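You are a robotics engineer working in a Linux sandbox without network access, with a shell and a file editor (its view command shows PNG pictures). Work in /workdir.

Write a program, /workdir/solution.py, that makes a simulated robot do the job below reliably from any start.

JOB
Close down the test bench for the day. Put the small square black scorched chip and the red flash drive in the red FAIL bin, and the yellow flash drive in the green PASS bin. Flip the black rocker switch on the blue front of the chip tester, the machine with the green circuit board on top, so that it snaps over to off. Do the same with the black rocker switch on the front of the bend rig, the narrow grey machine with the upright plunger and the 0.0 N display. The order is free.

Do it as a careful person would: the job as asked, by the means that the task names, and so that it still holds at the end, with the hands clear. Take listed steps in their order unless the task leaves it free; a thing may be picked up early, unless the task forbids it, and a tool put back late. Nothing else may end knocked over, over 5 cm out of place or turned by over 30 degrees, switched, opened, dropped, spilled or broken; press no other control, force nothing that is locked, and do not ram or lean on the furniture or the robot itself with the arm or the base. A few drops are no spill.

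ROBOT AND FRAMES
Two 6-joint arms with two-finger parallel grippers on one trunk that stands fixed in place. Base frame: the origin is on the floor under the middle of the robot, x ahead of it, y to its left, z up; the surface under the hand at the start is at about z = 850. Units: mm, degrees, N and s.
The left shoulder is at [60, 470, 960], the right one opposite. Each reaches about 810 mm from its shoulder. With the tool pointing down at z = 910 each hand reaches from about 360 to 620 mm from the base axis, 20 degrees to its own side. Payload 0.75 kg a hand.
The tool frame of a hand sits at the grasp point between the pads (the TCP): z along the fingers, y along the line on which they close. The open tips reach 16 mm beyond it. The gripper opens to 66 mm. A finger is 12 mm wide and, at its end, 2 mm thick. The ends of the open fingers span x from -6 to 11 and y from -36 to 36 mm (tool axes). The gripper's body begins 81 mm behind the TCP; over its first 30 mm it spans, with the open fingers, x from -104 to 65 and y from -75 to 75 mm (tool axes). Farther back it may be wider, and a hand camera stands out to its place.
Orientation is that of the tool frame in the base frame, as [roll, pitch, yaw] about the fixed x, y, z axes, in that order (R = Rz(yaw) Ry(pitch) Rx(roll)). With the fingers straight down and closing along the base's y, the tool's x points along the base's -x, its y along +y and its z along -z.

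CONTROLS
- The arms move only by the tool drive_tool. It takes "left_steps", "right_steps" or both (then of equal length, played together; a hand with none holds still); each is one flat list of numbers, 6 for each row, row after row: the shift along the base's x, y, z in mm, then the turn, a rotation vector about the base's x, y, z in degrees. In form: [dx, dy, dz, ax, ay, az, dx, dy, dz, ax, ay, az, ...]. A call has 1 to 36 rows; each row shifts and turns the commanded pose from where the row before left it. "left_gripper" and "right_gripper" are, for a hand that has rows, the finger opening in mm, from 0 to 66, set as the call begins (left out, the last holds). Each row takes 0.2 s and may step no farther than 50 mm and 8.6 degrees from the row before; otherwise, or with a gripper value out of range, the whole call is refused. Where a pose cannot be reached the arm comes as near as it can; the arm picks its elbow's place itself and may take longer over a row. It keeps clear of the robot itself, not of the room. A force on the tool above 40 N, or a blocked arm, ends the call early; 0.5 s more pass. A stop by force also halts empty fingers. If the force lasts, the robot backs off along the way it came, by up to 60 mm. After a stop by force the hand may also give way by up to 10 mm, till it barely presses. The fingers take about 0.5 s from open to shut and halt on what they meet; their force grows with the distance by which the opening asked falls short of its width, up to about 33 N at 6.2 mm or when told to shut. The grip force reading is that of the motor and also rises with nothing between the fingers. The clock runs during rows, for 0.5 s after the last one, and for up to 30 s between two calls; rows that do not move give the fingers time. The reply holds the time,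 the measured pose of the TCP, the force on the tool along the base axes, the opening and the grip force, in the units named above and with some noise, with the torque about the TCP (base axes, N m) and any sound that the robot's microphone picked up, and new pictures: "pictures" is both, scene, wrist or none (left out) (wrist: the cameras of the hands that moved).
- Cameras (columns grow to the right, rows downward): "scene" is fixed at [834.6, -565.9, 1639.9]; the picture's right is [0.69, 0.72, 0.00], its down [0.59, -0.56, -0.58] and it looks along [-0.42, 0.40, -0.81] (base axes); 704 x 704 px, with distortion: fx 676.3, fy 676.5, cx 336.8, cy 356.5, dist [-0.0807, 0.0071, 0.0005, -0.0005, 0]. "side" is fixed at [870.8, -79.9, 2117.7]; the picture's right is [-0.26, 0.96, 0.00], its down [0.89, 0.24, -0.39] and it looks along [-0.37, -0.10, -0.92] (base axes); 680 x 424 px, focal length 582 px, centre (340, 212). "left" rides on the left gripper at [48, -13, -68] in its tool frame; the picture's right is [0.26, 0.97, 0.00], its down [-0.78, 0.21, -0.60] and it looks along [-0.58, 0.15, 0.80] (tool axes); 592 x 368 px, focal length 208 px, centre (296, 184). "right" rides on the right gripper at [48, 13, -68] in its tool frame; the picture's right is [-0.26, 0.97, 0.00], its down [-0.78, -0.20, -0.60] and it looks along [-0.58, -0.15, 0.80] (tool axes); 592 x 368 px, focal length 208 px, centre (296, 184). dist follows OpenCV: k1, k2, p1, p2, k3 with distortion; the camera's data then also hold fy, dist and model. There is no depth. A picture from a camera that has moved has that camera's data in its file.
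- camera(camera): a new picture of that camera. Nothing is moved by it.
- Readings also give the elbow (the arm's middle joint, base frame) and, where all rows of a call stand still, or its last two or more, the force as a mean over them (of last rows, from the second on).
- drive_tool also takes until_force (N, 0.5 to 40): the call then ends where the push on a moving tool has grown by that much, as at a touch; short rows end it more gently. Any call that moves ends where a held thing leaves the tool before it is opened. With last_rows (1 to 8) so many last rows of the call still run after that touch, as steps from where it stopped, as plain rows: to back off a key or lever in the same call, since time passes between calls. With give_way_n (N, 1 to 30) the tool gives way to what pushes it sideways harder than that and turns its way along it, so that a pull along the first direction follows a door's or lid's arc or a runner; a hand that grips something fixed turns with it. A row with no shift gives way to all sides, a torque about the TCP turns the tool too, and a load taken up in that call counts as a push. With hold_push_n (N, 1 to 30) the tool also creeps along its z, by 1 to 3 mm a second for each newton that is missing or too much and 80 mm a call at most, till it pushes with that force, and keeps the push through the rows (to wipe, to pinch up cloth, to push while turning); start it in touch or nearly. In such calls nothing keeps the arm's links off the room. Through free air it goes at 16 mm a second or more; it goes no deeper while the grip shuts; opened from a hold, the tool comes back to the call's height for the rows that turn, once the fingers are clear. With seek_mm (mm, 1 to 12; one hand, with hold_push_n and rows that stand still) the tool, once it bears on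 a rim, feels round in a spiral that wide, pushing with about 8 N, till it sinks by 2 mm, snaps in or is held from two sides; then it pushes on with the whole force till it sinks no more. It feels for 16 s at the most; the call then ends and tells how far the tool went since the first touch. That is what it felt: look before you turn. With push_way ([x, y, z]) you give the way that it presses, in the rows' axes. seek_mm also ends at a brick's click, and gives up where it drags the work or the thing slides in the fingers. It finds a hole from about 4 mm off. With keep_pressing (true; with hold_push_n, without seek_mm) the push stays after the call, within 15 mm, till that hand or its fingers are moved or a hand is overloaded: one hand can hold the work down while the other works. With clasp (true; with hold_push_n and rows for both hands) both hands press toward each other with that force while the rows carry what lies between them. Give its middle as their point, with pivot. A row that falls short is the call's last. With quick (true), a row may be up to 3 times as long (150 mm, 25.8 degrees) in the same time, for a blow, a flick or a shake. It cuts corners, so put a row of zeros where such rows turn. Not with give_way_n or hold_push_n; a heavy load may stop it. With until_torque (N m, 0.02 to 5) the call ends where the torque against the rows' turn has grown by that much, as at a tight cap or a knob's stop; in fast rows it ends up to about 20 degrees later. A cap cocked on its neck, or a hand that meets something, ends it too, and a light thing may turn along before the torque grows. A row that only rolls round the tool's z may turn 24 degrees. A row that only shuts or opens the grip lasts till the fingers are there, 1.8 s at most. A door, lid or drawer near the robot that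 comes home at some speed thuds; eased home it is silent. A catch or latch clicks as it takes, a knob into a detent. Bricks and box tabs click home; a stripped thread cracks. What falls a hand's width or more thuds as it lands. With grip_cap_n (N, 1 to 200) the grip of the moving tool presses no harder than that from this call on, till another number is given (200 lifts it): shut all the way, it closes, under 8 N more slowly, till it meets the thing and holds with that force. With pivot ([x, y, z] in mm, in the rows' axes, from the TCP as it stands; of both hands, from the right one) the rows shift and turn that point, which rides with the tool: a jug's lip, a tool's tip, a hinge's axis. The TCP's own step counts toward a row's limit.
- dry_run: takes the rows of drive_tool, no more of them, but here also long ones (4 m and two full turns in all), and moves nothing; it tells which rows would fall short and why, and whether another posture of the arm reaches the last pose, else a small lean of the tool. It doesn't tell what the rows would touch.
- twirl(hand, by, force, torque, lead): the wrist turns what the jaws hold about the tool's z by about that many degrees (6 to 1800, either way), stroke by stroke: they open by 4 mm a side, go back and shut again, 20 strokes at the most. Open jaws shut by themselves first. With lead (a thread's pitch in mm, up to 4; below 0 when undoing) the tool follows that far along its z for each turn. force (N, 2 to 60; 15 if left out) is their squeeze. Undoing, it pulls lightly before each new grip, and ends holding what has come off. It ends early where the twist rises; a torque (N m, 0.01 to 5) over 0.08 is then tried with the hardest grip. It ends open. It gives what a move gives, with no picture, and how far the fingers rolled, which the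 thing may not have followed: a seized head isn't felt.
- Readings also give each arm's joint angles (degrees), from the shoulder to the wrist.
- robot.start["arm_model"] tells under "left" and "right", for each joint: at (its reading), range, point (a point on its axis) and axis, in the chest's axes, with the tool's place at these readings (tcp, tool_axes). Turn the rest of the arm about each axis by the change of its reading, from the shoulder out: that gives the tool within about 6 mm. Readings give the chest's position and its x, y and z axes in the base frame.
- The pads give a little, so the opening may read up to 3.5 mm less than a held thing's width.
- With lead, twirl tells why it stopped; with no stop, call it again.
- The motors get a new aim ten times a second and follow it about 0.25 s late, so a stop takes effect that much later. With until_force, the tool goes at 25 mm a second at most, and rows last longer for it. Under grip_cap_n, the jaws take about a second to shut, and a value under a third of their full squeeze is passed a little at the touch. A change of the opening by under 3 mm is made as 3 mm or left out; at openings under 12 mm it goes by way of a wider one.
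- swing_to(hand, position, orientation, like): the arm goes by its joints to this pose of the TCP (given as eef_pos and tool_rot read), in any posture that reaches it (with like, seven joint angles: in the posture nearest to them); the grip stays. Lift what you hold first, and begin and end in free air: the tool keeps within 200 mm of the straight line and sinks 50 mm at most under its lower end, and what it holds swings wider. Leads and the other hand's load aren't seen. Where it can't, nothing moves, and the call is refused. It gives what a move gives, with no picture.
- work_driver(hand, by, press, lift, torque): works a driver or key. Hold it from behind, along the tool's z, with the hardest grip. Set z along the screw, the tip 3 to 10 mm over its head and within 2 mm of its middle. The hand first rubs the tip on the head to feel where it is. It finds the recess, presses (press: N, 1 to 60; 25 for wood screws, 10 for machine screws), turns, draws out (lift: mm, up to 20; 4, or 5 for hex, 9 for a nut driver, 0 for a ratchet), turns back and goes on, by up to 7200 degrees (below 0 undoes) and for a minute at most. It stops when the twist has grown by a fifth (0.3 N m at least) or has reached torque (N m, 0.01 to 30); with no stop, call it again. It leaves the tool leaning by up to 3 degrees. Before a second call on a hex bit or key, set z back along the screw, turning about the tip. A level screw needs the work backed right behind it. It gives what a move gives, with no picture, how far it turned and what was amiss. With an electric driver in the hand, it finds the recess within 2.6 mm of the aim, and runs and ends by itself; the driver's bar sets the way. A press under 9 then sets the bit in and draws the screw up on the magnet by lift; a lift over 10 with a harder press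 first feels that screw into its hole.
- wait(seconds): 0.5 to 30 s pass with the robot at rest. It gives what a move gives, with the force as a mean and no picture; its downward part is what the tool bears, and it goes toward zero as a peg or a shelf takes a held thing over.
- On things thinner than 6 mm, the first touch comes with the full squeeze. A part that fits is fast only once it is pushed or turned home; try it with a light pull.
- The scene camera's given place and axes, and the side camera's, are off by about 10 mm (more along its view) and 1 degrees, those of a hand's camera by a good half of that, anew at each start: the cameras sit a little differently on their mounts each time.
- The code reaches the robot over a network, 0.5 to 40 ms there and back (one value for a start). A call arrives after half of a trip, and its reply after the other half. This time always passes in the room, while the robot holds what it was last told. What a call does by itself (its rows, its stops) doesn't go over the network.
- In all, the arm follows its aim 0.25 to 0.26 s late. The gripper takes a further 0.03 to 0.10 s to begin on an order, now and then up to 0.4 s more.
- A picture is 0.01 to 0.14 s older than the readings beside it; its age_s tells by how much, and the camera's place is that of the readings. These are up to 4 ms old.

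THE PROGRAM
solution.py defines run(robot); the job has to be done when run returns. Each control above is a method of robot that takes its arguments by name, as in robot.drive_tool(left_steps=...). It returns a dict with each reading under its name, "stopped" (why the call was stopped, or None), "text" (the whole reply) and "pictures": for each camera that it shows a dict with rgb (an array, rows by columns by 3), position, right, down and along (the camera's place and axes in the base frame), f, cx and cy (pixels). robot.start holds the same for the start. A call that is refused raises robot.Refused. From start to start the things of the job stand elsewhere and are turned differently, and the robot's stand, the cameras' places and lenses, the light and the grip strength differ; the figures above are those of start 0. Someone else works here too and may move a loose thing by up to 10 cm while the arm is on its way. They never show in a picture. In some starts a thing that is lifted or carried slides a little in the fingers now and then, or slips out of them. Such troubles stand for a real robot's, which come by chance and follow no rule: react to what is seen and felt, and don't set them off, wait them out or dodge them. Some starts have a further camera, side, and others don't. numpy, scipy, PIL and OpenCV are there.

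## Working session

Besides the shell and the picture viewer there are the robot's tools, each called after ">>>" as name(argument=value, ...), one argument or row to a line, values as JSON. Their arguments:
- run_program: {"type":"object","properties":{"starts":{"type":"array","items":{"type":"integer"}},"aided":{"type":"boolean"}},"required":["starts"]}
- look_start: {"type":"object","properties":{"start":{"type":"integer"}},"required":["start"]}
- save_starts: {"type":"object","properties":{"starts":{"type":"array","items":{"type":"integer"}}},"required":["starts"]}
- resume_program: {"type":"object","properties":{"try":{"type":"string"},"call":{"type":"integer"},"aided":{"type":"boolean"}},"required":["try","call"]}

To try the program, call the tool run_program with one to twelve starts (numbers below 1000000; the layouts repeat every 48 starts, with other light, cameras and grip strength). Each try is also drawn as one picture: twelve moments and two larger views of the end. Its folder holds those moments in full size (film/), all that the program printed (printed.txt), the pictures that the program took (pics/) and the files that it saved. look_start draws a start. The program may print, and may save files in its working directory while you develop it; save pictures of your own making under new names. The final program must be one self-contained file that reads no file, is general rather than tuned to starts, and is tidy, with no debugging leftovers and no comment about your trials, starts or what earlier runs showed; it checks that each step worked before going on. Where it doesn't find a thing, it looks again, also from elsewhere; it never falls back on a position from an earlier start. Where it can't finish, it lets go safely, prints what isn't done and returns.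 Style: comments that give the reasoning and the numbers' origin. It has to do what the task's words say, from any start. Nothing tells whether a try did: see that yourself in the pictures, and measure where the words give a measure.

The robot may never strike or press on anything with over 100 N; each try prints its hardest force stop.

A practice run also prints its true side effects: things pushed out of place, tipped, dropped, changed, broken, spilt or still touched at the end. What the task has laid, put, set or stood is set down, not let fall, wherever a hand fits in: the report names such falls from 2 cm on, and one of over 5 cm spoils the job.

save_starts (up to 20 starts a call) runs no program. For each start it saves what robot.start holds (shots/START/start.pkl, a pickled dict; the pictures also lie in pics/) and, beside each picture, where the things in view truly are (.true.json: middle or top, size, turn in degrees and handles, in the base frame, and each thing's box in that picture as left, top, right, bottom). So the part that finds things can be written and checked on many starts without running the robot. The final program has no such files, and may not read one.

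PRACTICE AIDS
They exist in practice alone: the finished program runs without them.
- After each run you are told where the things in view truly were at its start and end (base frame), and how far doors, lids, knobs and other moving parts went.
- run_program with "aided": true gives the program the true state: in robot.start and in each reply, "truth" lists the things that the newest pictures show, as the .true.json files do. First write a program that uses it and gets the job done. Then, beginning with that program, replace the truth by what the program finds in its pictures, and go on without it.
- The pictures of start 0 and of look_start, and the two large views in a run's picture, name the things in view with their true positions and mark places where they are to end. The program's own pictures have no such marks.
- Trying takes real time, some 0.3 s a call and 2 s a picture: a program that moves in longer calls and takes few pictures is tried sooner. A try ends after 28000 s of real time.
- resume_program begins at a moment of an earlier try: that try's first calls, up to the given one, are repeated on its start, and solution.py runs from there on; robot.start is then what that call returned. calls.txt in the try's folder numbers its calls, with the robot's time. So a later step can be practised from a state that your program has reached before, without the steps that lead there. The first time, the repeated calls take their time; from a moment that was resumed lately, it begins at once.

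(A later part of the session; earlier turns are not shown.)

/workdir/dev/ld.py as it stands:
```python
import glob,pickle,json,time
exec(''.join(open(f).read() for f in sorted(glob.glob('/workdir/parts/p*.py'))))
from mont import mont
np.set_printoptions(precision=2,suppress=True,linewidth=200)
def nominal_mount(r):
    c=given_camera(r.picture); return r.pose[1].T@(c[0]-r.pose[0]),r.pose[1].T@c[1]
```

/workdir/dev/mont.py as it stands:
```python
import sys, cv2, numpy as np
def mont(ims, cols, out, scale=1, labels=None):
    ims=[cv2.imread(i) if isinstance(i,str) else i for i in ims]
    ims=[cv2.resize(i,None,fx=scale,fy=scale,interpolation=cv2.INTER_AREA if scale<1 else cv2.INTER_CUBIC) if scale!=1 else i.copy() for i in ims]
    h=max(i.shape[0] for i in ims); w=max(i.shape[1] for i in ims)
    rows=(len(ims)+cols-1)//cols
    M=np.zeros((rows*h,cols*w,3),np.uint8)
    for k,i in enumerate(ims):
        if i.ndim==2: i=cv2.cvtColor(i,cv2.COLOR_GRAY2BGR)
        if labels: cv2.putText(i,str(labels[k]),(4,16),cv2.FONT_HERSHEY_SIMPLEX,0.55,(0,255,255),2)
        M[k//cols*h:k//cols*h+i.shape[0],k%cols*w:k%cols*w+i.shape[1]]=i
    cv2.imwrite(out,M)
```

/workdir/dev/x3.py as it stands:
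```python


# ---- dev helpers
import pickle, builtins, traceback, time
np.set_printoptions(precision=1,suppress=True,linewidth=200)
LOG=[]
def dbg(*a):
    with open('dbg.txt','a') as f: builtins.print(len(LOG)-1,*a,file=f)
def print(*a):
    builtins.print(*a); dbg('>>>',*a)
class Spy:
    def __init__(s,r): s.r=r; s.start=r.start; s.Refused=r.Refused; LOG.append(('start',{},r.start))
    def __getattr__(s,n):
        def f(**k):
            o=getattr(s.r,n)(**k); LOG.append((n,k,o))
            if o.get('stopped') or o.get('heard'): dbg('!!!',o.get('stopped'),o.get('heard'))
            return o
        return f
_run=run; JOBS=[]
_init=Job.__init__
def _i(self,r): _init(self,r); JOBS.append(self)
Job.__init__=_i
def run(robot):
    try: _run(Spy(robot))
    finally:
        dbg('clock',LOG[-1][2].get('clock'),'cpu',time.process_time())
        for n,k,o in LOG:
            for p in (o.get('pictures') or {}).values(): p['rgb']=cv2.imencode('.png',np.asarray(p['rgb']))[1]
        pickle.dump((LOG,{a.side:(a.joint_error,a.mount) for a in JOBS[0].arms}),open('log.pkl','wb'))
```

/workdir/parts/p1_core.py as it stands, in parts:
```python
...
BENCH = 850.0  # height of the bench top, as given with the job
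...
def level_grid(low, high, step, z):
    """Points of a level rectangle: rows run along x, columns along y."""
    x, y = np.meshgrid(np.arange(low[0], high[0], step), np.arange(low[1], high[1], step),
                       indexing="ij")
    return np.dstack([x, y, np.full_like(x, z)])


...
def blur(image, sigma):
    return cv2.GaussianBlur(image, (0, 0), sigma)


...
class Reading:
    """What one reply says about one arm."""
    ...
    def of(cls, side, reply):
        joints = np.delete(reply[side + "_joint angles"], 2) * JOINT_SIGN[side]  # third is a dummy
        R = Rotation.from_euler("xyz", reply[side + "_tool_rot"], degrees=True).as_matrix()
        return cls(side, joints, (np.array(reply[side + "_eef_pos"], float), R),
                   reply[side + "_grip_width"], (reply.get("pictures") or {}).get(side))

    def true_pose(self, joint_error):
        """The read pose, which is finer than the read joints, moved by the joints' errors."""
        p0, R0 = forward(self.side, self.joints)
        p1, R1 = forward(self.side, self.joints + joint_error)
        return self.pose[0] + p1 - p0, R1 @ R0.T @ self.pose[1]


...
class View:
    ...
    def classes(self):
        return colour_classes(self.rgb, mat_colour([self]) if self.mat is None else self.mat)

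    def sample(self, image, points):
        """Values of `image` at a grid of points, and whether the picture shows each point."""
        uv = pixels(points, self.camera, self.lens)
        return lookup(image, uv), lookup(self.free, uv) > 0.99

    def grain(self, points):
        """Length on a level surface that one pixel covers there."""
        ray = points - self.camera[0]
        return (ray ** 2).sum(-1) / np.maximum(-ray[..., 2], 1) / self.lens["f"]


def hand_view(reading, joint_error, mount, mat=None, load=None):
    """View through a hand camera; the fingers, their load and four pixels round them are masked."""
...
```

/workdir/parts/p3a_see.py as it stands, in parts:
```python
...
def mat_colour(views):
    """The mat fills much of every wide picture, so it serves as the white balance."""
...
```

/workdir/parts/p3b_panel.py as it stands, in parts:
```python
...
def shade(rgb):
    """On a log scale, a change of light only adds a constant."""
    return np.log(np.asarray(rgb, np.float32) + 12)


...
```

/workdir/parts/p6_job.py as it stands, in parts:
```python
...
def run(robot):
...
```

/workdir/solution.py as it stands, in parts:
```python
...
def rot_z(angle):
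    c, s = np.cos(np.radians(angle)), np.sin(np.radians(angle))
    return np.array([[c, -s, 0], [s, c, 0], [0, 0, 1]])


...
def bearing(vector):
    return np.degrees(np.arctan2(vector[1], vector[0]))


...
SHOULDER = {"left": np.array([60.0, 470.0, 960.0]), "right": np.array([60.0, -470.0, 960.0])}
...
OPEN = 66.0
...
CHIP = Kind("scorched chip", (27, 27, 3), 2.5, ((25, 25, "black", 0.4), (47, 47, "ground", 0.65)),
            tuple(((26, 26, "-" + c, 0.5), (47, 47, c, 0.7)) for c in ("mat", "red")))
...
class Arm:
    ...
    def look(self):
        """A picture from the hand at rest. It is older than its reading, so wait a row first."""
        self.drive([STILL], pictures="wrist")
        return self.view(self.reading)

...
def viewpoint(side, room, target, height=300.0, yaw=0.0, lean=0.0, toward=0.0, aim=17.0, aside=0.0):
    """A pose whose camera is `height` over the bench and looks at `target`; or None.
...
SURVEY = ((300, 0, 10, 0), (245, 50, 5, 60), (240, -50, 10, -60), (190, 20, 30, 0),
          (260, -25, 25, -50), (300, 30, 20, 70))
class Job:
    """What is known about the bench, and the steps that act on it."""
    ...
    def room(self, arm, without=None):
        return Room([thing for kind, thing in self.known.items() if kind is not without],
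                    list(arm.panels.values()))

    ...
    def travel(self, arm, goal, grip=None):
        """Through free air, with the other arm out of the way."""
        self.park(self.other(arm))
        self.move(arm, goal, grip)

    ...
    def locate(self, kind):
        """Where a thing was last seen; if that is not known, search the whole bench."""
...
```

>>> run_program(
  starts=[0,2],
)

```text
start 0: the program ran to its end; ended at 281 s after 152 calls; force stops 1, the hardest at 63 N; side effects: none; picture: runs/007_start0/film.png
truly, at the start (base frame, mm): chip tester power switch middle [739.0, -152.0, 888.0], turned to 7.0 degrees (shut -7.0, open 7.0); bend rig power switch middle [755.0, -385.0, 883.0], turned to 7.0 degrees (shut -7.0, open 7.0); flash drive middle [282.0, -280.0, 855.0], turned 124.0 degrees; fail bin middle [398.0, -372.0, 875.0], turned -160.0 degrees; flash drive middle [476.0, -247.0, 855.0], turned -8.0 degrees; pass bin middle [323.0, 10.0, 875.0], turned 142.0 degrees; scorched chip middle [562.0, -230.0, 852.0], turned -172.0 degrees; flash module middle [555.0, -495.0, 851.0], turned -81.0 degrees; test board middle [565.0, -349.0, 852.0], turned -83.0 degrees; flash module middle [609.0, -486.0, 851.0], turned -92.0 degrees; memory card middle [567.0, -594.0, 852.0], turned -76.0 degrees; test bench drives drawer middle [372.0, -155.0, 667.0], slid to 0.0 (shut 0.0, open 380.0); test board middle [670.0, -347.0, 852.0], turned -90.0 degrees; memory module middle [681.0, -506.0, 852.0], turned -84.0 degrees; bend rig zero button middle [754.0, -343.0, 894.0], slid to -0.0 (shut 0.0, open 2.0); cleanroom wiper middle [611.0, -720.0, 853.0], its own corners [[551.0, -673.0, 851.0], [550.0, -679.0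, 851.0], [555.0, -680.0, 852.0], [561.0, -676.0, 854.0]], 30% lying open
truly, at the end (base frame, mm): chip tester power switch middle [739.0, -152.0, 888.0], turned to -7.0 degrees (shut -7.0, open 7.0); bend rig power switch middle [755.0, -385.0, 883.0], turned to -7.0 degrees (shut -7.0, open 7.0); flash drive middle [282.0, -280.0, 855.0], turned 124.0 degrees; fail bin middle [398.0, -372.0, 875.0], turned -160.0 degrees; flash drive middle [332.0, 12.0, 858.0], turned -13.0 degrees; pass bin middle [323.0, 10.0, 875.0], turned 142.0 degrees; scorched chip middle [392.0, -368.0, 855.0], turned -164.0 degrees; flash module middle [555.0, -495.0, 851.0], turned -81.0 degrees; test board middle [565.0, -349.0, 852.0], turned -83.0 degrees; memory card middle [567.0, -594.0, 852.0], turned -76.0 degrees; flash module middle [609.0, -486.0, 851.0], turned -92.0 degrees; memory module middle [681.0, -506.0, 852.0], turned -84.0 degrees; test board middle [670.0, -347.0, 852.0], turned -90.0 degrees; log book middle [641.0, 215.0, 874.0], turned -84.0 degrees; log book middle [641.0, 215.0, 858.0], turned -83.0 degrees; cleanroom wiper middle [611.0, -720.0, 853.0], its own corners [[551.0, -673.0, 851.0], [550.0, -679.0, 851.0], [555.0, -680.0, 852.0], [561.0, -676.0, 854.0]], 30% lying open
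truly, parts that move: chip tester power switch turns from -7 (shut) to 7 (open) degrees: 7 at the start, -7 to 7 on the way, -7 at the end; bend rig power switch turns from -7 (shut) to 7 (open) degrees: 7 at the start, -7 to 7 on the way, -7 at the end; test bench drives drawer slides from 0 (shut) to 380 (open) mm: 0 at the start, 0 to 0 on the way, 0 at the end; bend rig zero button slides from 0 (shut) to 2 (open) mm: -0 at the start, -0 to -0 on the way, -0 at the end; bend rig ram slides from 0 (shut) to 20 (open) mm: -0 at the start, -0 to -0 on the way, -0 at the end; chip tester start button slides from 0 (shut) to 2 (open) mm: -0 at the start, -0 to -0 on the way, -0 at the end; chip tester test dial turns from -30 (shut) to 30 (open) degrees: -30 at the start, -30 to -30 on the way, -30 at the end; desiccator door turns from 0 (shut) to 105 (open) degrees: 0 at the start, 0 to 0 on the way, 0 at the end
Setback: the front of the chip tester has not been seen well.
The bench is closed down.

start 2: the program ran to its end; ended at 267 s after 148 calls; force stops 1, the hardest at 40 N; side effects: none; picture: runs/007_start2/film.png
truly, at the start (base frame, mm): chip tester power switch middle [720.0, 411.0, 888.0], turned to 7.0 degrees (shut -7.0, open 7.0); bend rig power switch middle [730.0, 178.0, 883.0], turned to 7.0 degrees (shut -7.0, open 7.0); flash drive middle [327.0, 285.0, 855.0], turned 85.0 degrees; fail bin middle [342.0, 79.0, 875.0], turned 14.0 degrees; flash drive middle [477.0, 291.0, 855.0], turned 0.0 degrees; pass bin middle [422.0, 631.0, 875.0], turned -24.0 degrees; scorched chip middle [585.0, 349.0, 852.0], turned -90.0 degrees; solid-state drive middle [608.0, -417.0, 855.0], turned 1.0 degrees; solid-state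 drive middle [612.0, -522.0, 855.0], turned 2.0 degrees; antistatic foam pad middle [593.0, -643.0, 863.0]; solid-state drive middle [603.0, -312.0, 855.0], turned 4.0 degrees; drive copier mode dial middle [678.0, -501.0, 891.0], turned to -60.0 degrees (shut -60.0, open 60.0); drive copier start button middle [689.0, -565.0, 896.0], slid to -0.0 (shut 0.0, open 2.0); drive copier stop button middle [691.0, -607.0, 896.0], slid to -0.0 (shut 0.0, open 2.0); solvent dispenser middle [712.0, -293.0, 894.0], turned -88.0 degrees; drive copier power switch middle [692.0, -679.0, 885.0], turned to 7.0 degrees (shut -7.0, open 7.0)
truly, at the end (base frame, mm): chip tester power switch middle [720.0, 411.0, 888.0], turned to -7.0 degrees (shut -7.0, open 7.0); bend rig power switch middle [730.0, 178.0, 883.0], turned to -7.0 degrees (shut -7.0, open 7.0); flash drive middle [327.0, 285.0, 855.0], turned 85.0 degrees; fail bin middle [341.0, 83.0, 875.0], turned 14.0 degrees; flash drive middle [426.0, 624.0, 858.0], turned -21.0 degrees; pass bin middle [417.0, 625.0, 875.0], turned -24.0 degrees; scorched chip middle [340.0, 80.0, 855.0], turned -85.0 degrees; solid-state drive middle [608.0, -417.0, 855.0], turned 1.0 degrees; solid-state drive middle [612.0, -522.0, 855.0], turned 2.0 degrees; antistatic foam pad middle [593.0, -643.0, 863.0]; solid-state drive middle [603.0, -312.0, 855.0], turned 4.0 degrees; drive copier mode dial middle [678.0, -501.0, 891.0], turned to -60.0 degrees (shut -60.0, open 60.0); drive copier start button middle [689.0, -565.0, 896.0], slid to -0.0 (shut 0.0, open 2.0); chip tester test dial middle [710.0, 521.0, 894.0], turned to -30.0 degrees (shut -30.0, open 30.0); test board middle [566.0, 207.0, 852.0], turned -85.0 degrees; chip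 tester start button middle [721.0, 455.0, 899.0], slid to -0.0 (shut 0.0, open 2.0)
truly, parts that move: chip tester power switch turns from -7 (shut) to 7 (open) degrees: 7 at the start, -7 to 7 on the way, -7 at the end; bend rig power switch turns from -7 (shut) to 7 (open) degrees: 7 at the start, -7 to 7 on the way, -7 at the end; drive copier mode dial turns from -60 (shut) to 60 (open) degrees: -60 at the start, -60 to -60 on the way, -60 at the end; drive copier start button slides from 0 (shut) to 2 (open) mm: -0 at the start, -0 to -0 on the way, -0 at the end; drive copier stop button slides from 0 (shut) to 2 (open) mm: -0 at the start, -0 to -0 on the way, -0 at the end; drive copier power switch turns from -7 (shut) to 7 (open) degrees: 7 at the start, 7 to 7 on the way, 7 at the end; chip tester test dial turns from -30 (shut) to 30 (open) degrees: -30 at the start, -30 to -30 on the way, -30 at the end; bend rig zero button slides from 0 (shut) to 2 (open) mm: -0 at the start, -0 to -0 on the way, -0 at the end
Setback: the front of the chip tester has not been seen well.
The bench is closed down.
```

```bash
cd /workdir && cut -c1-190 runs/007_start0/dbg.txt
```

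```text
4 locate FAIL bin [(array([ 380.5, -391.5]), 0.89), (array([ 394.5, -388.5]), 0.94)]
4 locate PASS bin [(array([290.5,  -2.5]), 0.73), (array([316.5,  -3.5]), 0.8)]
4    see FAIL bin [ 380. -392.] 111 0.89 None True
4    see PASS bin [291.  -3.] 52 0.73 None True
4    see FAIL bin [ 394.5 -388.5] 110 0.94 None True
4    see PASS bin [316.5  -3.5] 52 0.8 None True
4 locate scorched chip [(array([ 543.8, -243.8]), 0.89), (array([ 557.8, -243.2]), 0.83)]
4    see FAIL bin [ 380. -392.] 111 0.89 None True
4    see PASS bin [291.  -3.] 52 0.73 None True
4    see scorched chip [ 544.  -243.5] 9 0.89 None True
4    see FAIL bin [ 394.5 -388.5] 110 0.94 None True
4    see PASS bin [316.5  -3.5] 52 0.8 None True
4    see scorched chip [ 557.8 -243.2] 9 0.83 None False
4 locate red flash drive [(array([ 263.5, -306.2]), 0.68), (array([ 282.7, -300.2]), 0.64)]
4    see FAIL bin [ 380. -392.] 111 0.89 None True
4    see PASS bin [291.  -3.] 52 0.73 None True
4    see scorched chip [ 543.8 -243.8] 9 0.89 None False
4    see red flash drive [ 263.2 -306.2] 126 0.68 None True
4    see FAIL bin [ 394.5 -388.5] 110 0.94 None True
4    see PASS bin [316.5  -3.5] 52 0.8 None True
4    see scorched chip [ 557.8 -243.2] 9 0.83 None False
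4    see red flash drive [ 282.8 -300.4] 123 0.64 None True
4 locate yellow flash drive [(array([ 449.2, -261.5]), 0.81), (array([ 465.1, -259.7]), 0.78)]
4 choice right 1.3337103182967471 (np.float64(1.0757799871979149e-17), 1000.0)
16 cal right 6 [ 44.7   9.  -69.4] [ 0.   0.2  0.  -3.   1.8 -0.3] 330
18    see FAIL bin [ 395. -381.] 109 0.88 None True
18    see PASS bin [323. -17.] 42 0.07 None False
18    see scorched chip [ 559.8 -242.2] 87 0.4 None False
18    see red flash drive [ 288.8 -290.8] 106 0.37 None False
18    see yellow flash drive [ 422.2 -287.9] 92 0.38 None False
20    see FAIL bin [ 400.5 -383.5] 105 0.13 None False
20    see PASS bin [ 352. -135.] 100 0.11 None False
20    see scorched chip [ 561.2 -240.8] 6 0.85 None True
20    see red flash drive [ 451.7 -421.5] 100 0.4 None False
20    see yellow flash drive [ 468.4 -254.6] 171 0.89 None True
20 grasp 1.5412386042669566 [ 563.7 -240.5  866. ] 51.0 [24.5 46.6 54.3  0.  79.1 18.5]
22   close 1 [0.2 0.2] 1 0.86 [-2.4  1.  -1.7]
24   close 0.45 [0.5 0. ] 1 0.87 [1.1 1.5 5.9]
26   close 0.18 [0.2 0.2] 1 0.86 [-0.2  0.1 -0.5]
29 landed -0.8589625740983138
30   close 0 [0.5 0. ] 0 0.83 [-1.   0.5 -0.9]
31 width 25.8
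33 release 0.009857591578773042 [ 397.4 -380.4  869. ] [ 14.9   9.3 117.    0.   53.7   0. ]
42 landed 0.35865318345258856
47    see FAIL bin [ 395.5 -381.5] 109 0.87 None True
47    see PASS bin [328.   2.] 51 0.09 None False
47    see scorched chip [ 388.8 -376.8] 15 0.81 FAIL bin True
47    see red flash drive [ 387.7 -377.3] 59 0.65 FAIL bin True
47    see yellow flash drive [ 431.6 -276.7] 11 0.38 None False
47 choice right 4.434288995558795 (np.float64(19.84893228509169), np.float64(93.25830631312124))
49    see FAIL bin [ 338. -246.] 136 0.11 None False
49    see PASS bin [327.   5.] 51 0.9 None True
49    see scorched chip [ 490.5 -258. ] 89 0.38 None False
49    see red flash drive [ 424.9 -265.1] 136 0.35 None False
49    see yellow flash drive [ 468.2 -254.5] 171 0.82 None False
51    see FAIL bin [ 397. -380.] 109 0.49 None False
51    see PASS bin [332.5  -8.5] 72 0.18 None False
51    see scorched chip [ 390.2 -374.2] 15 0.67 None False
51    see red flash drive [ 395.8 -371.6] 105 0.64 None False
51    see yellow flash drive [ 468.2 -254.5] 171 0.86 None True
51 grasp 6.26604337205735 [ 470.6 -254.9  866.2] 43.0 [26.4 30.6 83.6  3.1 69.9 34.2]
55   close 1 [-0.6 -1.5] 0 0.93 [0.  0.2 0. ]
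57   close 0.45 [-0.4 -1.3] 0 0.93 [2.6 1.6 5.5]
59   close 0.18 [-0.4 -1. ] 0 0.93 [ 0.6 -0.2 -0.3]
62 landed -1.080930757422152
63   close 0 [-0.5 -1.1] 0 0.92 [-0.4 -0.6 -1.1]
64 width 18.0
66 release 17.247311088826073 [329.4   4.4 871.4] [60.4 44.3 57.7  0.  78.  74.7]
75 landed 2.0645530640319976
80    see FAIL bin [ 338. -274.] 136 0.11 None False
80    see PASS bin [327.5   5.5] 51 0.82 None True
80    see scorched chip [ 381.5 -255. ] 45 0.09 None False
80    see red flash drive [ 512.2 -316.7] 8 0.35 None False
80    see yellow flash drive [329.6   9.1] 166 0.8 PASS bin True
93 cal left 6 [ 48.8 -12.2 -78.5] [ 0.1  0.4 -0.3  0.2 -0.6 -2.9] 24
105 cal left 12 [ 48.8 -12.3 -78.5] [-0.9 -0.4  2.1  1.8  2.  -3.5] 217
105 panel chip tester [601.1 449.6 887. ] 4.434483288684509 0.4002918212789872
105 panel bend rig [894.8 172.8 883.9] 7.731189666382602 0.4558085557882186
107 panel chip tester [657.6 -84.7 888.1] -1.6435439460150247 0.5152708769045499
107 panel bend rig [799.1 324.  882.1] 5.176846918985968 0.5470110269412236
109 panel chip tester [546.  -71.9 886.7] 7.140503167974647 0.4755034245074138
109 panel bend rig [814.9 704.6 885.5] 13.393875124945556 0.4100970910739358
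111 panel chip tester [776.7 611.3 884.3] -3.4849732439429917 0.4658163896724011
111 panel bend rig [669.4 127.  883.7] 0.18958387954360134 0.4179058056275774
114 panel chip tester [ 749.1 -164.7  885.6] 2.89902035351487 0.8034506398685803
114 panel bend rig [ 756.2 -397.7  882. ] 3.596460379444885 0.8614531159515711
114 >>> Setback: the front of the chip tester has not been seen well.
116 press Press(side='right', lean=74, swing=0, cost=np.float64(8.781406503158848)) 753.7112804482227
118    refine [ 0.7  1.6 -0.2] 0.41179490336833746
119    stage (70, 25) [-2.4 -1.1 17.6] [23.9 36.8 69.9  3.1 21.6  0.3]
120    refine [-5.7 -0.4  3.4] 0.7923341356876675
121    stage (42, 8) [ 0.1 -2.3 -1. ] [23.9 44.4 62.3  2.6 22.1  0.8]
122    refine [ 2.5  1.8 -1.4] 0.5264294634949036
123    stage (24, 0) [ 1.  -1.4 -0.2] [23.9 49.2 55.2  2.7 23.4  0.5]
124    stage (13, 0) [ 0.8  0.2 -1.4] [24.  51.8 51.4  3.3 22.9  0.1]
124    push 12.2 [-0.1  0.1  1.4] 0.0 [-27.4, -13.0, 0.6] False None
125    push 9.9 [-0.   0.1  0.2] 0 [-31.7, -15.2, 0.9] False None
126 !!! stopped in row 2 (right hand): the force on the tool passed its limit at 63 N (the readings are from after the stop); the commanded pose is now the measured one click
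126    firm [20.2, 9.8, 4.8] True stopped in row 2 (right hand): the force on the tool passed its limit at 63 N (the readings are from after the stop); the commanded pose is now the measured
129 display 0.1822548806667328 0.013998070731759071 True
131 press Press(side='right', lean=74, swing=0, cost=np.float64(0.0)) 699.9513421925758
133    refine [ 1.4  0.2 -1.8] 0.8654873086176782
134    stage (70, 25) [-3.8 -0.1 15.8] [ 6.  28.5 83.   2.7 22.2  0.2]
135    refine [-3.3 -0.1  3. ] 0.9189624083177106
136    stage (42, 8) [ 0.2  0.1 -2. ] [ 5.9 36.3 75.6  3.1 22.   0.3]
137    refine [ 3.1  1.6 -2.3] 0.4918036724917574
138    stage (24, 0) [ 0.1  0.3 -0.7] [ 6.  40.1 70.5  3.  22.5  0.3]
139    stage (13, 0) [-1.3 -0.6 -0.6] [ 6.  41.8 68.   2.4 22.4  1. ]
139    push 14.4 [-0.1  0.6  0.6] 0.0 [-23.5, -1.2, 1.3] False None
140    push 11.4 [-0.1  1.  -1.1] 0 [-19.8, -2.3, 1.3] False None
141    push 9.2 [-0.1  1.1  0.1] 0 [-25.3, -2.3, 0.0] False None
142    push 7.9 [-0.1  1.2  0.1] 0.7 [-28.7, -3.5, 1.0] False None
143 !!! None click
143    push 5.3 [-0.2  1.5  0.8] 0.1 [-30.7, -3.8, 0.0] True None
146 display 0.35873037576675415 0.008775230497121811 True
148    see FAIL bin [ 395. -381.] 109 0.87 None True
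148    see PASS bin [303. -28.] 51 0.08 None False
148    see scorched chip [ 389.2 -376.8] 15 0.82 FAIL bin True
148    see red flash drive [ 388.1 -377.4] 59 0.66 FAIL bin True
148    see yellow flash drive [427.4 -93.2] 89 0.34 None False
151    see FAIL bin [ 342.5 -281.5] 19 0.28 None False
151    see PASS bin [309.  45.] 50 0.75 None True
151    see scorched chip [ 500.  -349.5] 69 0.16 None False
151    see red flash drive [ 374.3 -245.1] 110 0.28 None False
151    see yellow flash drive [313.2  49.2] 167 0.82 PASS bin True
152 >>> The bench is closed down.
152 clock 280.9 cpu 54.663506926
```

View /workdir/runs/007_start0/film.png

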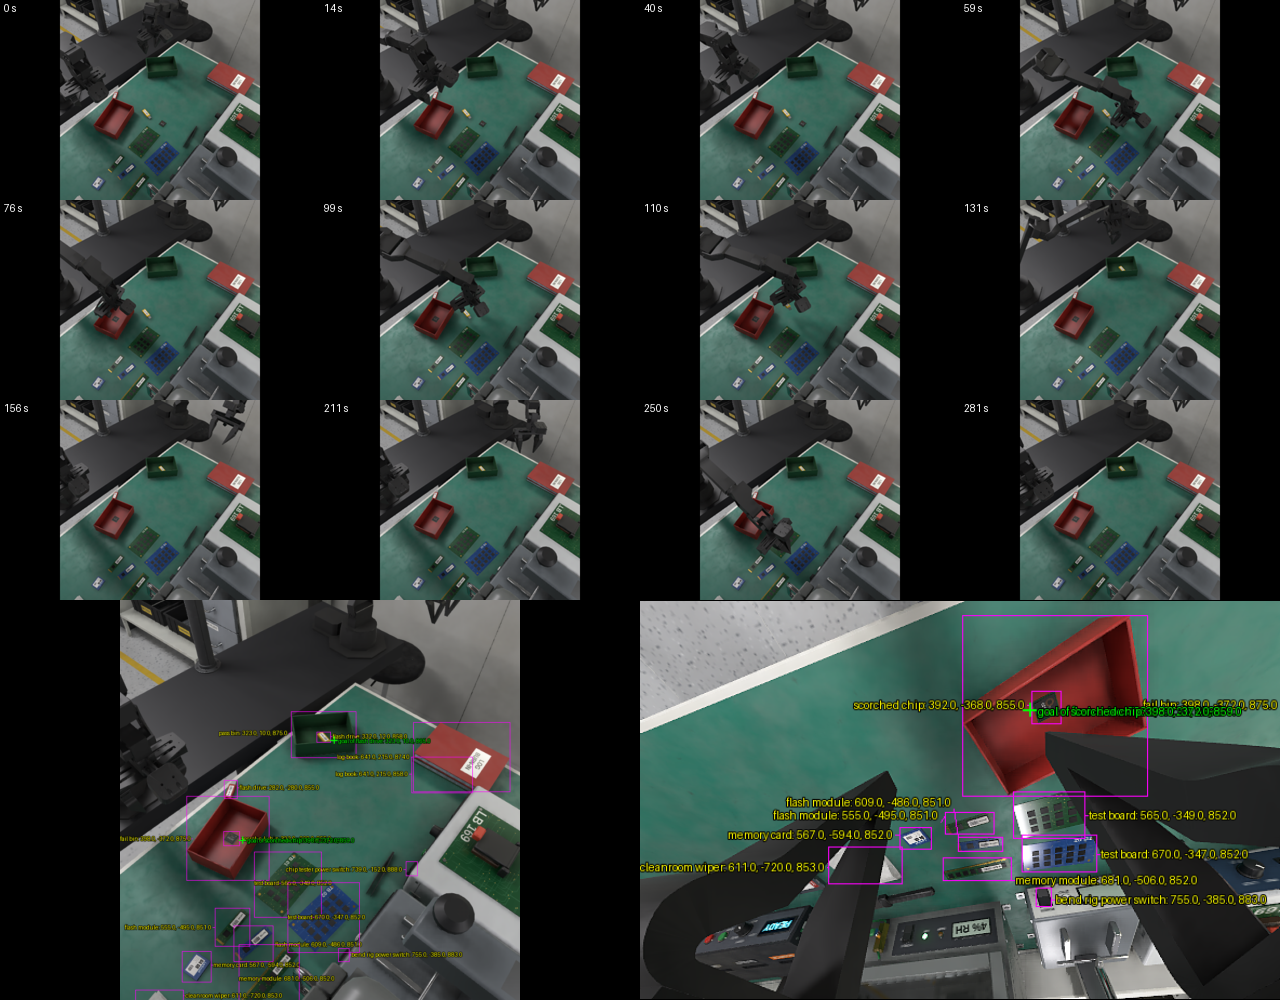

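```bash
cd /workdir && grep -v "False$" runs/007_start2/dbg.txt | grep -v "^4 " | cut -c1-170 | head -70; cat runs/007_start2/calls.txt | sed -n 25,50p | cut -c1-150; ls runs/007_start2/pics | head -80 | tr '\n' ' '
```

```text
16 cal left 6 [ 50.7 -18.  -76. ] [-0.4  0.2  0.   2.8  0.6  1.1] 369
18    see FAIL bin [345.  84.] 104 0.83 None True
18    see scorched chip [585.2 354.8] 1 0.83 None True
18    see yellow flash drive [471.4 295.9] 1 0.77 None True
20    see scorched chip [584.5 355.5] 89 0.87 None True
20 grasp 0.938545110189668 [587.  355.5 866. ] 51.0 [-12.3  43.   61.    0.   75.9 -11.3]
23   close 1 [0.2 0.2] -88 0.84 [ 3.   1.2 -1. ]
25   close 0.45 [0.5 0. ] -88 0.86 [0.3 0.6 4.5]
27   close 0.18 [ 0.2 -0.2] -88 0.86 [0.5 0.5 2.2]
30 landed -2.091280039246044
31   close 0 [ 0.5 -0.5] -88 0.81 [ 1.   0.7 -2.1]
32 width 25.7
34 release 4.9792821939324545 [347.5  84.3 869. ] [-53.3  30.9  82.2   0.   66.8 -59.7]
44 landed -0.7111366919400552
49    see FAIL bin [343.5  88.5] 104 0.85 None True
49    see scorched chip [342.2  85.2] 5 0.75 FAIL bin True
49    see red flash drive [341.7  87.2] 142 0.66 FAIL bin True
49 choice left 12.408557781058013 (np.float64(8.56129646055799), 1000.0)
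51    see PASS bin [419. 636.] 67 0.91 None True
53    see yellow flash drive [470.3 296.6] 1 0.85 None True
53 grasp 1.9995667810453857 [472.7 296.6 866. ] 43.0 [-22.8  25.4  92.4   0.   62.2 -23.8]
56   close 1 [0.3 0.3] 0 0.9 [-1.1 -1.  -2.5]
58   close 0.45 [ 0.2 -0.1] 0 0.9 [1.5 0.1 2. ]
60   close 0.18 [-0.1 -0.1] 0 0.89 [0.7 0.6 0.9]
63 landed -1.447388808414189
64   close 0 [ 0.1 -0.2] 0 0.87 [-0.7  0.5 -1.4]
65 width 17.8
67 release 9.941850225737184 [421.3 635.1 869. ] [ 24.6  16.9 105.6   0.   57.5  44.7]
77 landed -2.194265007164404
82    see PASS bin [414.5 630.5] 67 0.81 None True
82    see yellow flash drive [416.6 631.3] 159 0.8 PASS bin True
84 panel chip tester [640.8 232.1 886.7] 4.216371492788564 0.561082592181966
84 panel bend rig [734.  186.6 883. ] 3.274089351510537 0.868798427483976
86 panel chip tester [615.7 203.  889.6] -0.29818777606250624 0.5567716121615309
86 panel bend rig [734.  186.6 883. ] 3.274089351510537 0.868798427483976
88 panel chip tester [726.1 415.4 884.2] 2.522277673400736 0.7748306298796553
88 panel bend rig [734.  186.6 883. ] 3.274089351510537 0.868798427483976
101 cal right 6 [ 48.3   6.4 -68.4] [ 0.   0.3 -0.   2.1 -2.3 -0.5] 10
113 cal right 12 [ 48.2   6.5 -68.3] [-0.1  0.2  0.3  2.5 -2.3 -0. ] 103
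113 panel chip tester [725.6 419.2 880.7] 3.0665086998296385 0.6880018110456978
113 panel bend rig [733.9 184.9 878. ] 3.8309055981401663 0.7790155604662842
113 >>> Setback: the front of the chip tester has not been seen well.
116 press Press(side='left', lean=74, swing=0, cost=np.float64(0.0)) 668.3336407569642
118    refine [ 2.4  3.7 -0.4] 0.46380909684927524
119    stage (70, 25) [-4.2 -0.4 13.2] [-4.3 23.  90.5 -3.1 23.6 -0.7]
120    refine [1.  4.4 0.5] 0.7937311848773053
121    stage (42, 8) [ 0.7 -2.5 -0.4] [-4.2 31.4 82.6 -2.  23.2 -1.7]
122    refine [ 1.9 -0.4 -1.4] 0.45686189372402886
123    stage (24, 0) [-0.3 -0.2 -0.2] [-4.  35.  78.1 -2.3 23.8 -1.7]
124    stage (13, 0) [-1.5  0.6 -1.1] [-3.8 36.6 75.7 -3.3 23.6 -0.7]
124    push 14.6 [-0.  -0.5  1.2] 0.0 [-21.0, 0.1, 0.9] False None
125    push 11.9 [-0.  -0.4 -0.6] 0 [-26.7, 2.6, 0.4] False None
126 !!! None click
126    push 9.5 [-0.  -0.6 -0.1] 0 [-27.5, 2.4, 1.5] True None
129 display 0.2539868652820587 0.0364607609808445 True
131 press Press(side='left', lean=74, swing=0, cost=np.float64(1.9566895827379653)) 731.1613174470972
133    refine [ 2.4 -0.2 -2.6] 0.7339460958743329
134    stage (70, 25) [-4.7 -1.7 12.4] [-22.6  34.1  75.2  -3.4  23.2  -0.4]
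135    refine [-0.7 -0.2  1.5] 0.8867359665671628
136    stage (42, 8) [-0.  -1.7  0.5] [-22.5  42.4  65.8  -2.5  24.   -1.4]
137    refine [ 2.1  0.1 -2.1] 0.7407712151286048
138    stage (24, 0) [-0.2  0.6 -2.6] [-22.3  47.2  60.1  -2.5  23.6  -1.2]
139    stage (13, 0) [0.7 0.3 1.2] [-22.3  49.4  55.8  -2.5  24.4  -1.1]
139    push 12.4 [-0.2 -0.5 -1.3] 0.0 [-30.6, 10.7, 0.7] False None
140 !!! stopped in row 2 (left hand): the force on the tool passed its limit at 40 N (the readings are from after the stop); the commanded pose is now the measured one cl
140    push 11.3 [ 0.6  1.5 -0.3] 0.9 [17.8, -7.7, 1.9] True stopped in row 2 (left hand): the force on the tool passed its limit at 40 N (the readings are from after the
143 display 0.4025728106498718 0.00922539085149765 True
145    see FAIL bin [343.  88.] 104 0.84 None True
145    see scorched chip [342.2  85.8] 5 0.75 FAIL bin True
145    see red flash drive [340.9  87.6] 143 0.66 FAIL bin True
25 50.1 s drive_tool
26 51.5 s drive_tool
27 52.3 s drive_tool
28 53.9 s drive_tool
29 54.8 s drive_tool
30 55.7 s drive_tool
31 56.4 s drive_tool
32 58.2 s drive_tool
33 60.1 s drive_tool
34 61.4 s drive_tool
35 65.4 s drive_tool
36 66.5 s drive_tool
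37 67.4 s drive_tool
38 68.1 s drive_tool
39 69.5 s drive_tool
40 70.2 s drive_tool
41 71.5 s drive_tool
42 73.0 s drive_tool
43 74.0 s drive_tool
44 74.9 s drive_tool
45 76.2 s drive_tool
46 78.1 s drive_tool
47 79.4 s drive_tool
48 81.7 s drive_tool
49 82.4 s drive_tool
50 87.9 s drive_tool
000_left.json 000_left.png 000_right.json 000_right.png 000_scene.json 000_scene.png 000_side.json 000_side.png 003_scene.json 003_scene.png 004_side.json 004_side.png 007_left.json 007_left.png 009_left.json 009_left.png 012_left.json 012_left.png 014_left.json 014_left.png 017_left.json 017_left.png 019_left.json 019_left.png 022_left.json 022_left.png 024_left.json 024_left.png 028_left.json 028_left.png 031_left.json 031_left.png 033_left.json 033_left.png 038_left.json 038_left.png 047_left.json 047_left.png 049_left.json 049_left.png 060_left.json 060_left.png 063_left.json 063_left.png 065_left.json 065_left.png 069_left.json 069_left.png 072_left.json 072_left.png 074_left.json 074_left.png 079_left.json 079_left.png 088_left.json 088_left.png 090_left.json 090_left.png 101_left.json 101_left.png 103_left.json 103_left.png 106_left.json 106_left.png 108_left.json 108_left.png 112_right.json 112_right.png 114_right.json 114_right.png 117_right.json 117_right.png 119_right.json 119_right.png 121_right.json 121_right.png 124_right.json 124_right.png 126_right.json 126_right.png 
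```

```bash
cd /workdir/dev && cat >> ld.py <<'E'
def dbg(*a): pass
def load(run):
    d=sorted(glob.glob(f'/workdir/runs/{run}*'))[-1] if '_' not in run or not run[-1].isdigit() else f'/workdir/runs/{run}'
    L,C=pickle.load(open(d+'/log.pkl','rb'))
    for n,k,o in L:
        for p in (o.get('pictures') or {}).values():
            if p['rgb'].ndim<3: p['rgb']=cv2.imdecode(p['rgb'],1)
    return L,C
def pics(L,ids,out,cols=3,scale=1):
    ims=[];lab=[]
    for i in ids:
        for c,p in (L[i][2].get('pictures') or {}).items(): ims.append(np.ascontiguousarray(p['rgb'][...,::-1])); lab.append(f'{i} {c}')
    mont(ims,cols,'/workdir/v/'+out,scale,lab)
def trace(L,C,h,a,b):
    for i in range(a,b+1):
        n,k,o=L[i]; r=Reading.of(h,o); p,R=r.true_pose(C[h][0]); s=np.reshape(k.get(h+'_steps',[0]*6),(-1,6))
        print(i,len(s),s.sum(0).round(1),p.round(1),'F',o[h+'_wrist_force'],'w',r.opening,r.joints,(o['stopped'] or '')[:40])
E
python3 - <<'E'
from ld import *
L,C=load('007_start2')
trace(L,C,'left',68,82)
pics(L,[38,40,49,71,73,82],'a.png',2)
E
```

```text
68 13 [-47.1 338.4  -0.9  -1.8  -2.3 -21.7] [417.6 628.5 962.1] F [-14.8, -8.8, -4.6] w 17.8 [25.2 10.2 95.5 -4.6 76.4 44.5] 
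69 3 [  3.8   6.6 -16.1   2.9  -1.9   0.1] [424.  637.6 951.2] F [3.1, 0.5, 6.4] w 17.8 [25.2 10.4 97.4 -3.  70.8 44.6] 
70 2 [-2.6 -2.5 -5.2 -0.   0.6  0.5] [420.6 636.8 946. ] F [3.6, 2.5, 6.8] w 17.8 [25.2 10.4 98.4 -2.7 70.4 43.9] 
71 1 [0. 0. 0. 0. 0. 0.] [420.6 636.8 946. ] F [2.9, 2.5, 7.3] w 17.8 [25.2 10.4 98.4 -2.7 70.4 43.9] 
72 4 [  0.8  -1.7 -34.7   0.   -0.   -0.1] [421.6 634.6 912.4] F [2.9, 2.0, 6.4] w 17.8 [ 24.9  12.8 102.   -2.7  64.4  43.8] 
73 1 [0. 0. 0. 0. 0. 0.] [421.6 634.6 912.4] F [3.4, 2.3, 6.8] w 17.8 [ 24.9  12.8 102.   -2.7  64.4  43.8] 
74 4 [ -0.3   0.5 -28.   -0.1  -0.    0.2] [421.8 634.5 885. ] F [2.8, 2.2, 6.9] w 17.8 [ 24.8  15.1 104.4  -2.7  59.7  43.9] 
75 5 [ -0.4   0.7 -16.   -0.   -0.1   0.3] [421.8 633.5 868. ] F [3.2, 1.5, 6.9] w 17.8 [ 24.9  16.7 105.7  -3.1  56.7  43.9] 
76 2 [ 0.  0. -4.  0.  0.  0.] [422.3 633.7 867.1] F [1.5, 0.2, 10.7] w 17.8 [ 24.9  16.7 105.9  -3.1  56.3  44. ] 
77 2 [ 0.  0. -4.  0.  0.  0.] [422.7 634.1 866.8] F [5.7, 2.1, 23.2] w 17.8 [ 24.9  16.7 106.   -3.1  55.9  44. ] 
78 4 [0. 0. 0. 0. 0. 0.] [423.7 636.4 867. ] F [6.1, 2.8, 18.3] w 31.0 [ 25.1  16.7 106.   -3.   55.4  44.1] 
79 7 [-2.4 -1.3 79.  -0.3  1.1  0.2] [415.1 631.8 920.5] F [-1.5, -0.4, -9.3] w 30.7 [ 24.8  12.9 100.1  -2.5  69.5  42.9] 
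80 3 [ 1.   0.4 25.4  0.   0.   0. ] [416.3 632.8 945.3] F [-1.3, -2.1, -10.5] w 30.7 [24.8 11.6 97.  -2.4 73.9 42.9] 
81 7 [-37.  -15.1 136.7   2.3  -2.7  44.4] [ 384.6  622.8 1085.3] F [-0.1, 0.4, -10.0] w 65.7 [23.7 -0.8 85.9  0.6 93.3 -3.6] 
82 1 [0. 0. 0. 0. 0. 0.] [ 384.6  622.8 1085.3] F [-0.1, 0.6, -10.5] w 65.7 [23.7 -0.8 85.9  0.6 93.3 -3.6] 
```

View /workdir/v/a.png

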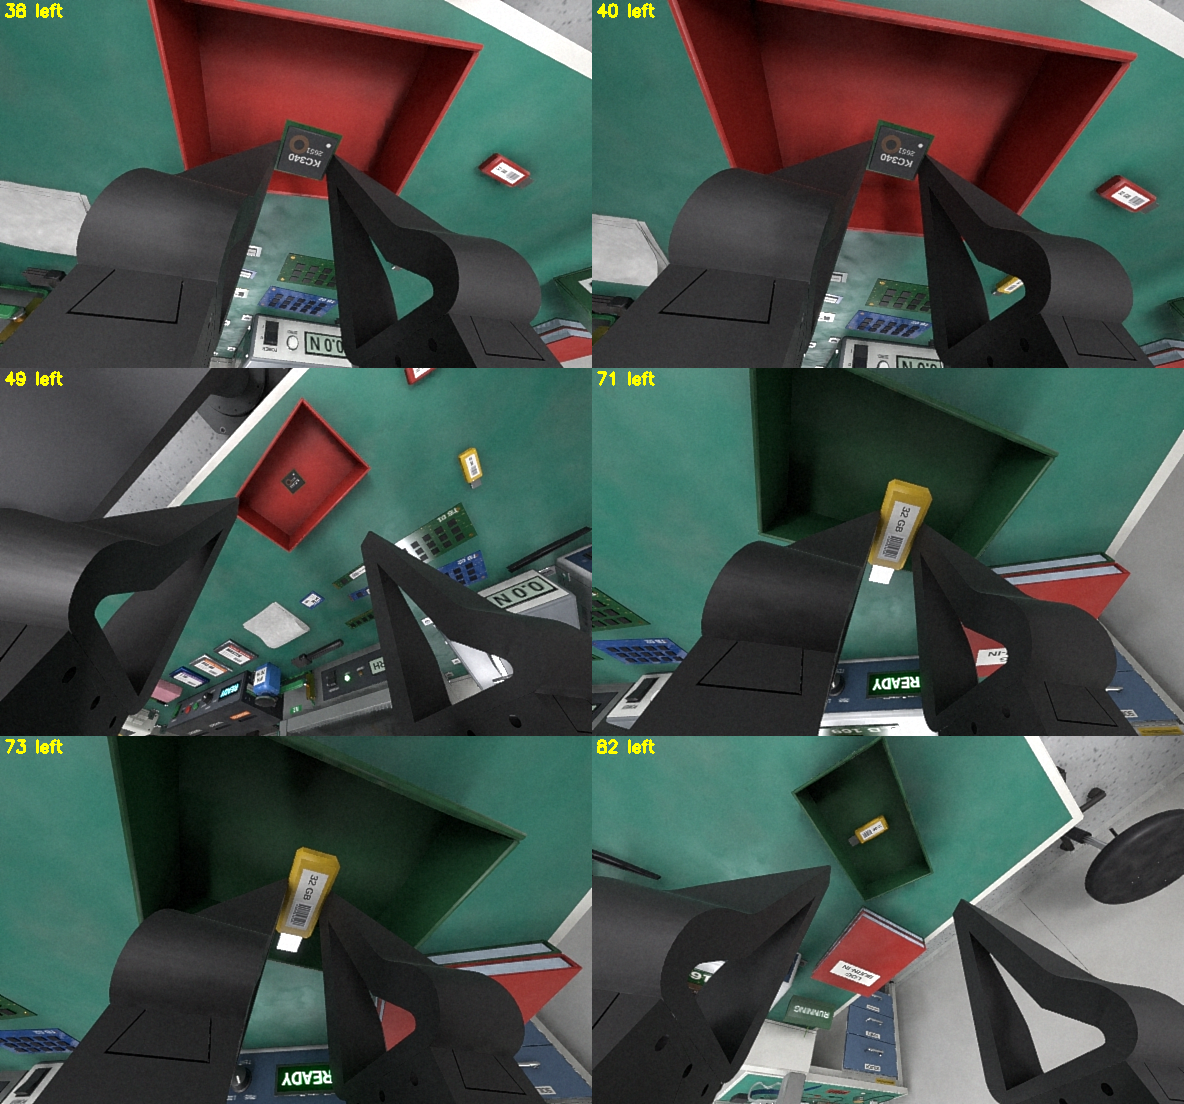

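```bash
cd /workdir/dev && cat > t_mat.py <<'E'
from ld import *
L,C=load('007_start2'); e,m=C['left']
ids=[6,8,10,12,14,16]
V=[hand_view(Reading.of('left',L[i][2]),e,m) for i in ids]
mat=mat_colour(V)
grid=level_grid((230,0),(700,750),1.5,BENCH); ims=[]
for v in V:
    v.mat=mat
    g,s=v.sample(shade(v.rgb).mean(2).astype(np.float32),grid); w=(v.sample(v.classes['mat'],grid)[0]>0.7)&s
    w=cv2.erode(w.astype(np.uint8),np.ones((7,7))).astype(np.float32)
    b=lambda sg: blur(g*w,sg)/np.maximum(blur(w,sg),1e-3)
    ims.append(np.clip(128+(b(1.5)-b(8))*w*3000,0,255).astype(np.uint8))
mont(ims,3,'../v/a.png',1)
E
python3 t_mat.py
```

```text
(no output)
```

View /workdir/v/a.png

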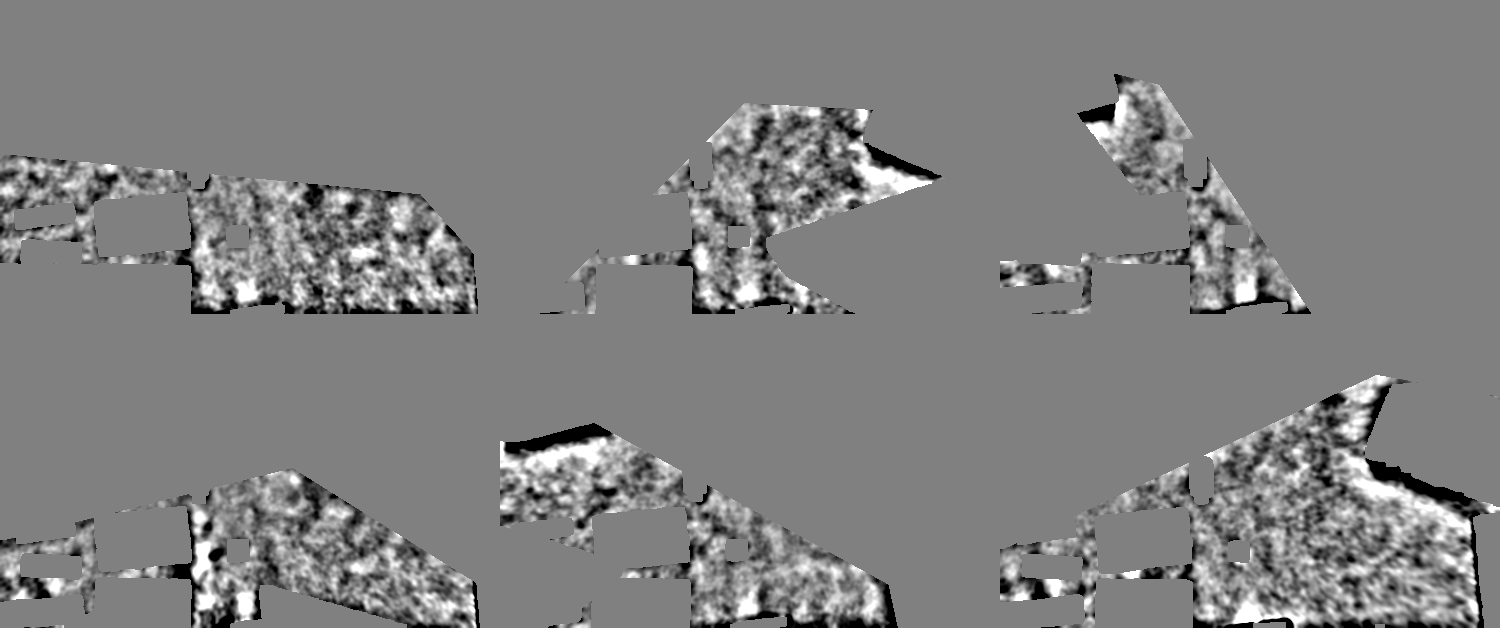

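```bash
cd /workdir/dev && cat > t_mat.py <<'E'
from ld import *
for run,h in(('007_start2','left'),('007_start0','right')):
  L,C=load(run); e,m=C[h]
  V=[hand_view(Reading.of(h,o),e,m) for n,k,o in L[5:60] if h in (o.get('pictures') or {}) and o[h+'_eef_pos'][2]>980]
  mat=mat_colour(V)
  grid=level_grid((230,-750),(680,750),2,BENCH)
  for s1,s2 in((1,4),(1.5,6),(2.5,10)):
    M=[]
    for v in V:
        v.mat=mat
        g,s=v.sample(shade(v.rgb).mean(2).astype(np.float32),grid); w=(v.sample(v.classes['mat'],grid)[0]>0.7)&s&(v.grain(grid)<2.5)
        w=cv2.erode(w.astype(np.uint8),np.ones((11,11))).astype(np.float32)
        b=lambda sg: blur(g*w,sg)/np.maximum(blur(w,sg),1e-3)
        M.append((np.clip((b(s1)-b(s2)),-.02,.02)*w,w))
    out=[]
    for a,b in combinations(range(len(V)),2):
        w=M[a][1]*M[b][1]
        if w.sum()>2500:
            f=lambda dx:(M[a][0]*np.roll(M[b][0],dx,1)*w).sum()/np.sqrt(((M[a][0]*w)**2).sum()*((M[b][0]*w)**2).sum())
            out.append((f(0),f(3),f(10)))
    print(run,s1,s2,len(out),np.percentile(out,[20,50,80],axis=0).T.ravel())
E
python3 t_mat.py
```

```text
007_start2 1 4 26 [ 0.29  0.42  0.55  0.17  0.25  0.34 -0.07 -0.03  0.01]
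007_start2 1.5 6 26 [ 0.35  0.54  0.69  0.27  0.37  0.48 -0.09 -0.02  0.07]
007_start2 2.5 10 26 [ 0.26  0.52  0.69  0.24  0.46  0.6  -0.01  0.08  0.17]
007_start0 1 4 18 [ 0.34  0.57  0.71  0.23  0.37  0.46 -0.07  0.11  0.18]
007_start0 1.5 6 18 [ 0.35  0.59  0.73  0.28  0.46  0.55 -0.    0.16  0.23]
007_start0 2.5 10 18 [0.35 0.54 0.73 0.36 0.45 0.6  0.04 0.26 0.32]
```

```bash
cd /workdir && cat > dev/x4.py <<'E'
def work(self):
    for kind in self.doubted: self.locate(kind)
    boards=self.known[CHIP].place+[20,-90]; plan=[]
    for arm in self.arms:
        S=SHOULDER[arm.side][:2]; d=boards-S; D=np.linalg.norm(d)
        cs=[S+rot_z(np.clip(bearing(d),-35,35))[:2,0]*480] if D>800 else [boards,np.array([480,boards[1]+330])]
        for c in cs:
            ids=[]
            for height,yaw,lean,toward in SURVEY+((280,-60,0,0),(200,65,10,0)):
                pose=viewpoint(arm.side,self.room(arm),np.r_[c,BENCH],height,yaw,lean,toward,aim=17)
                if pose is not None: self.travel(arm,pose,OPEN); arm.look(); ids.append(len(LOG)-1)
            plan.append((arm.side,c,ids))
    pickle.dump(plan,open('plan.pkl','wb'))
Job.work=work
E
cat parts/p*.py dev/x3.py dev/x4.py > solution.py
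```

```text
(no output)
```

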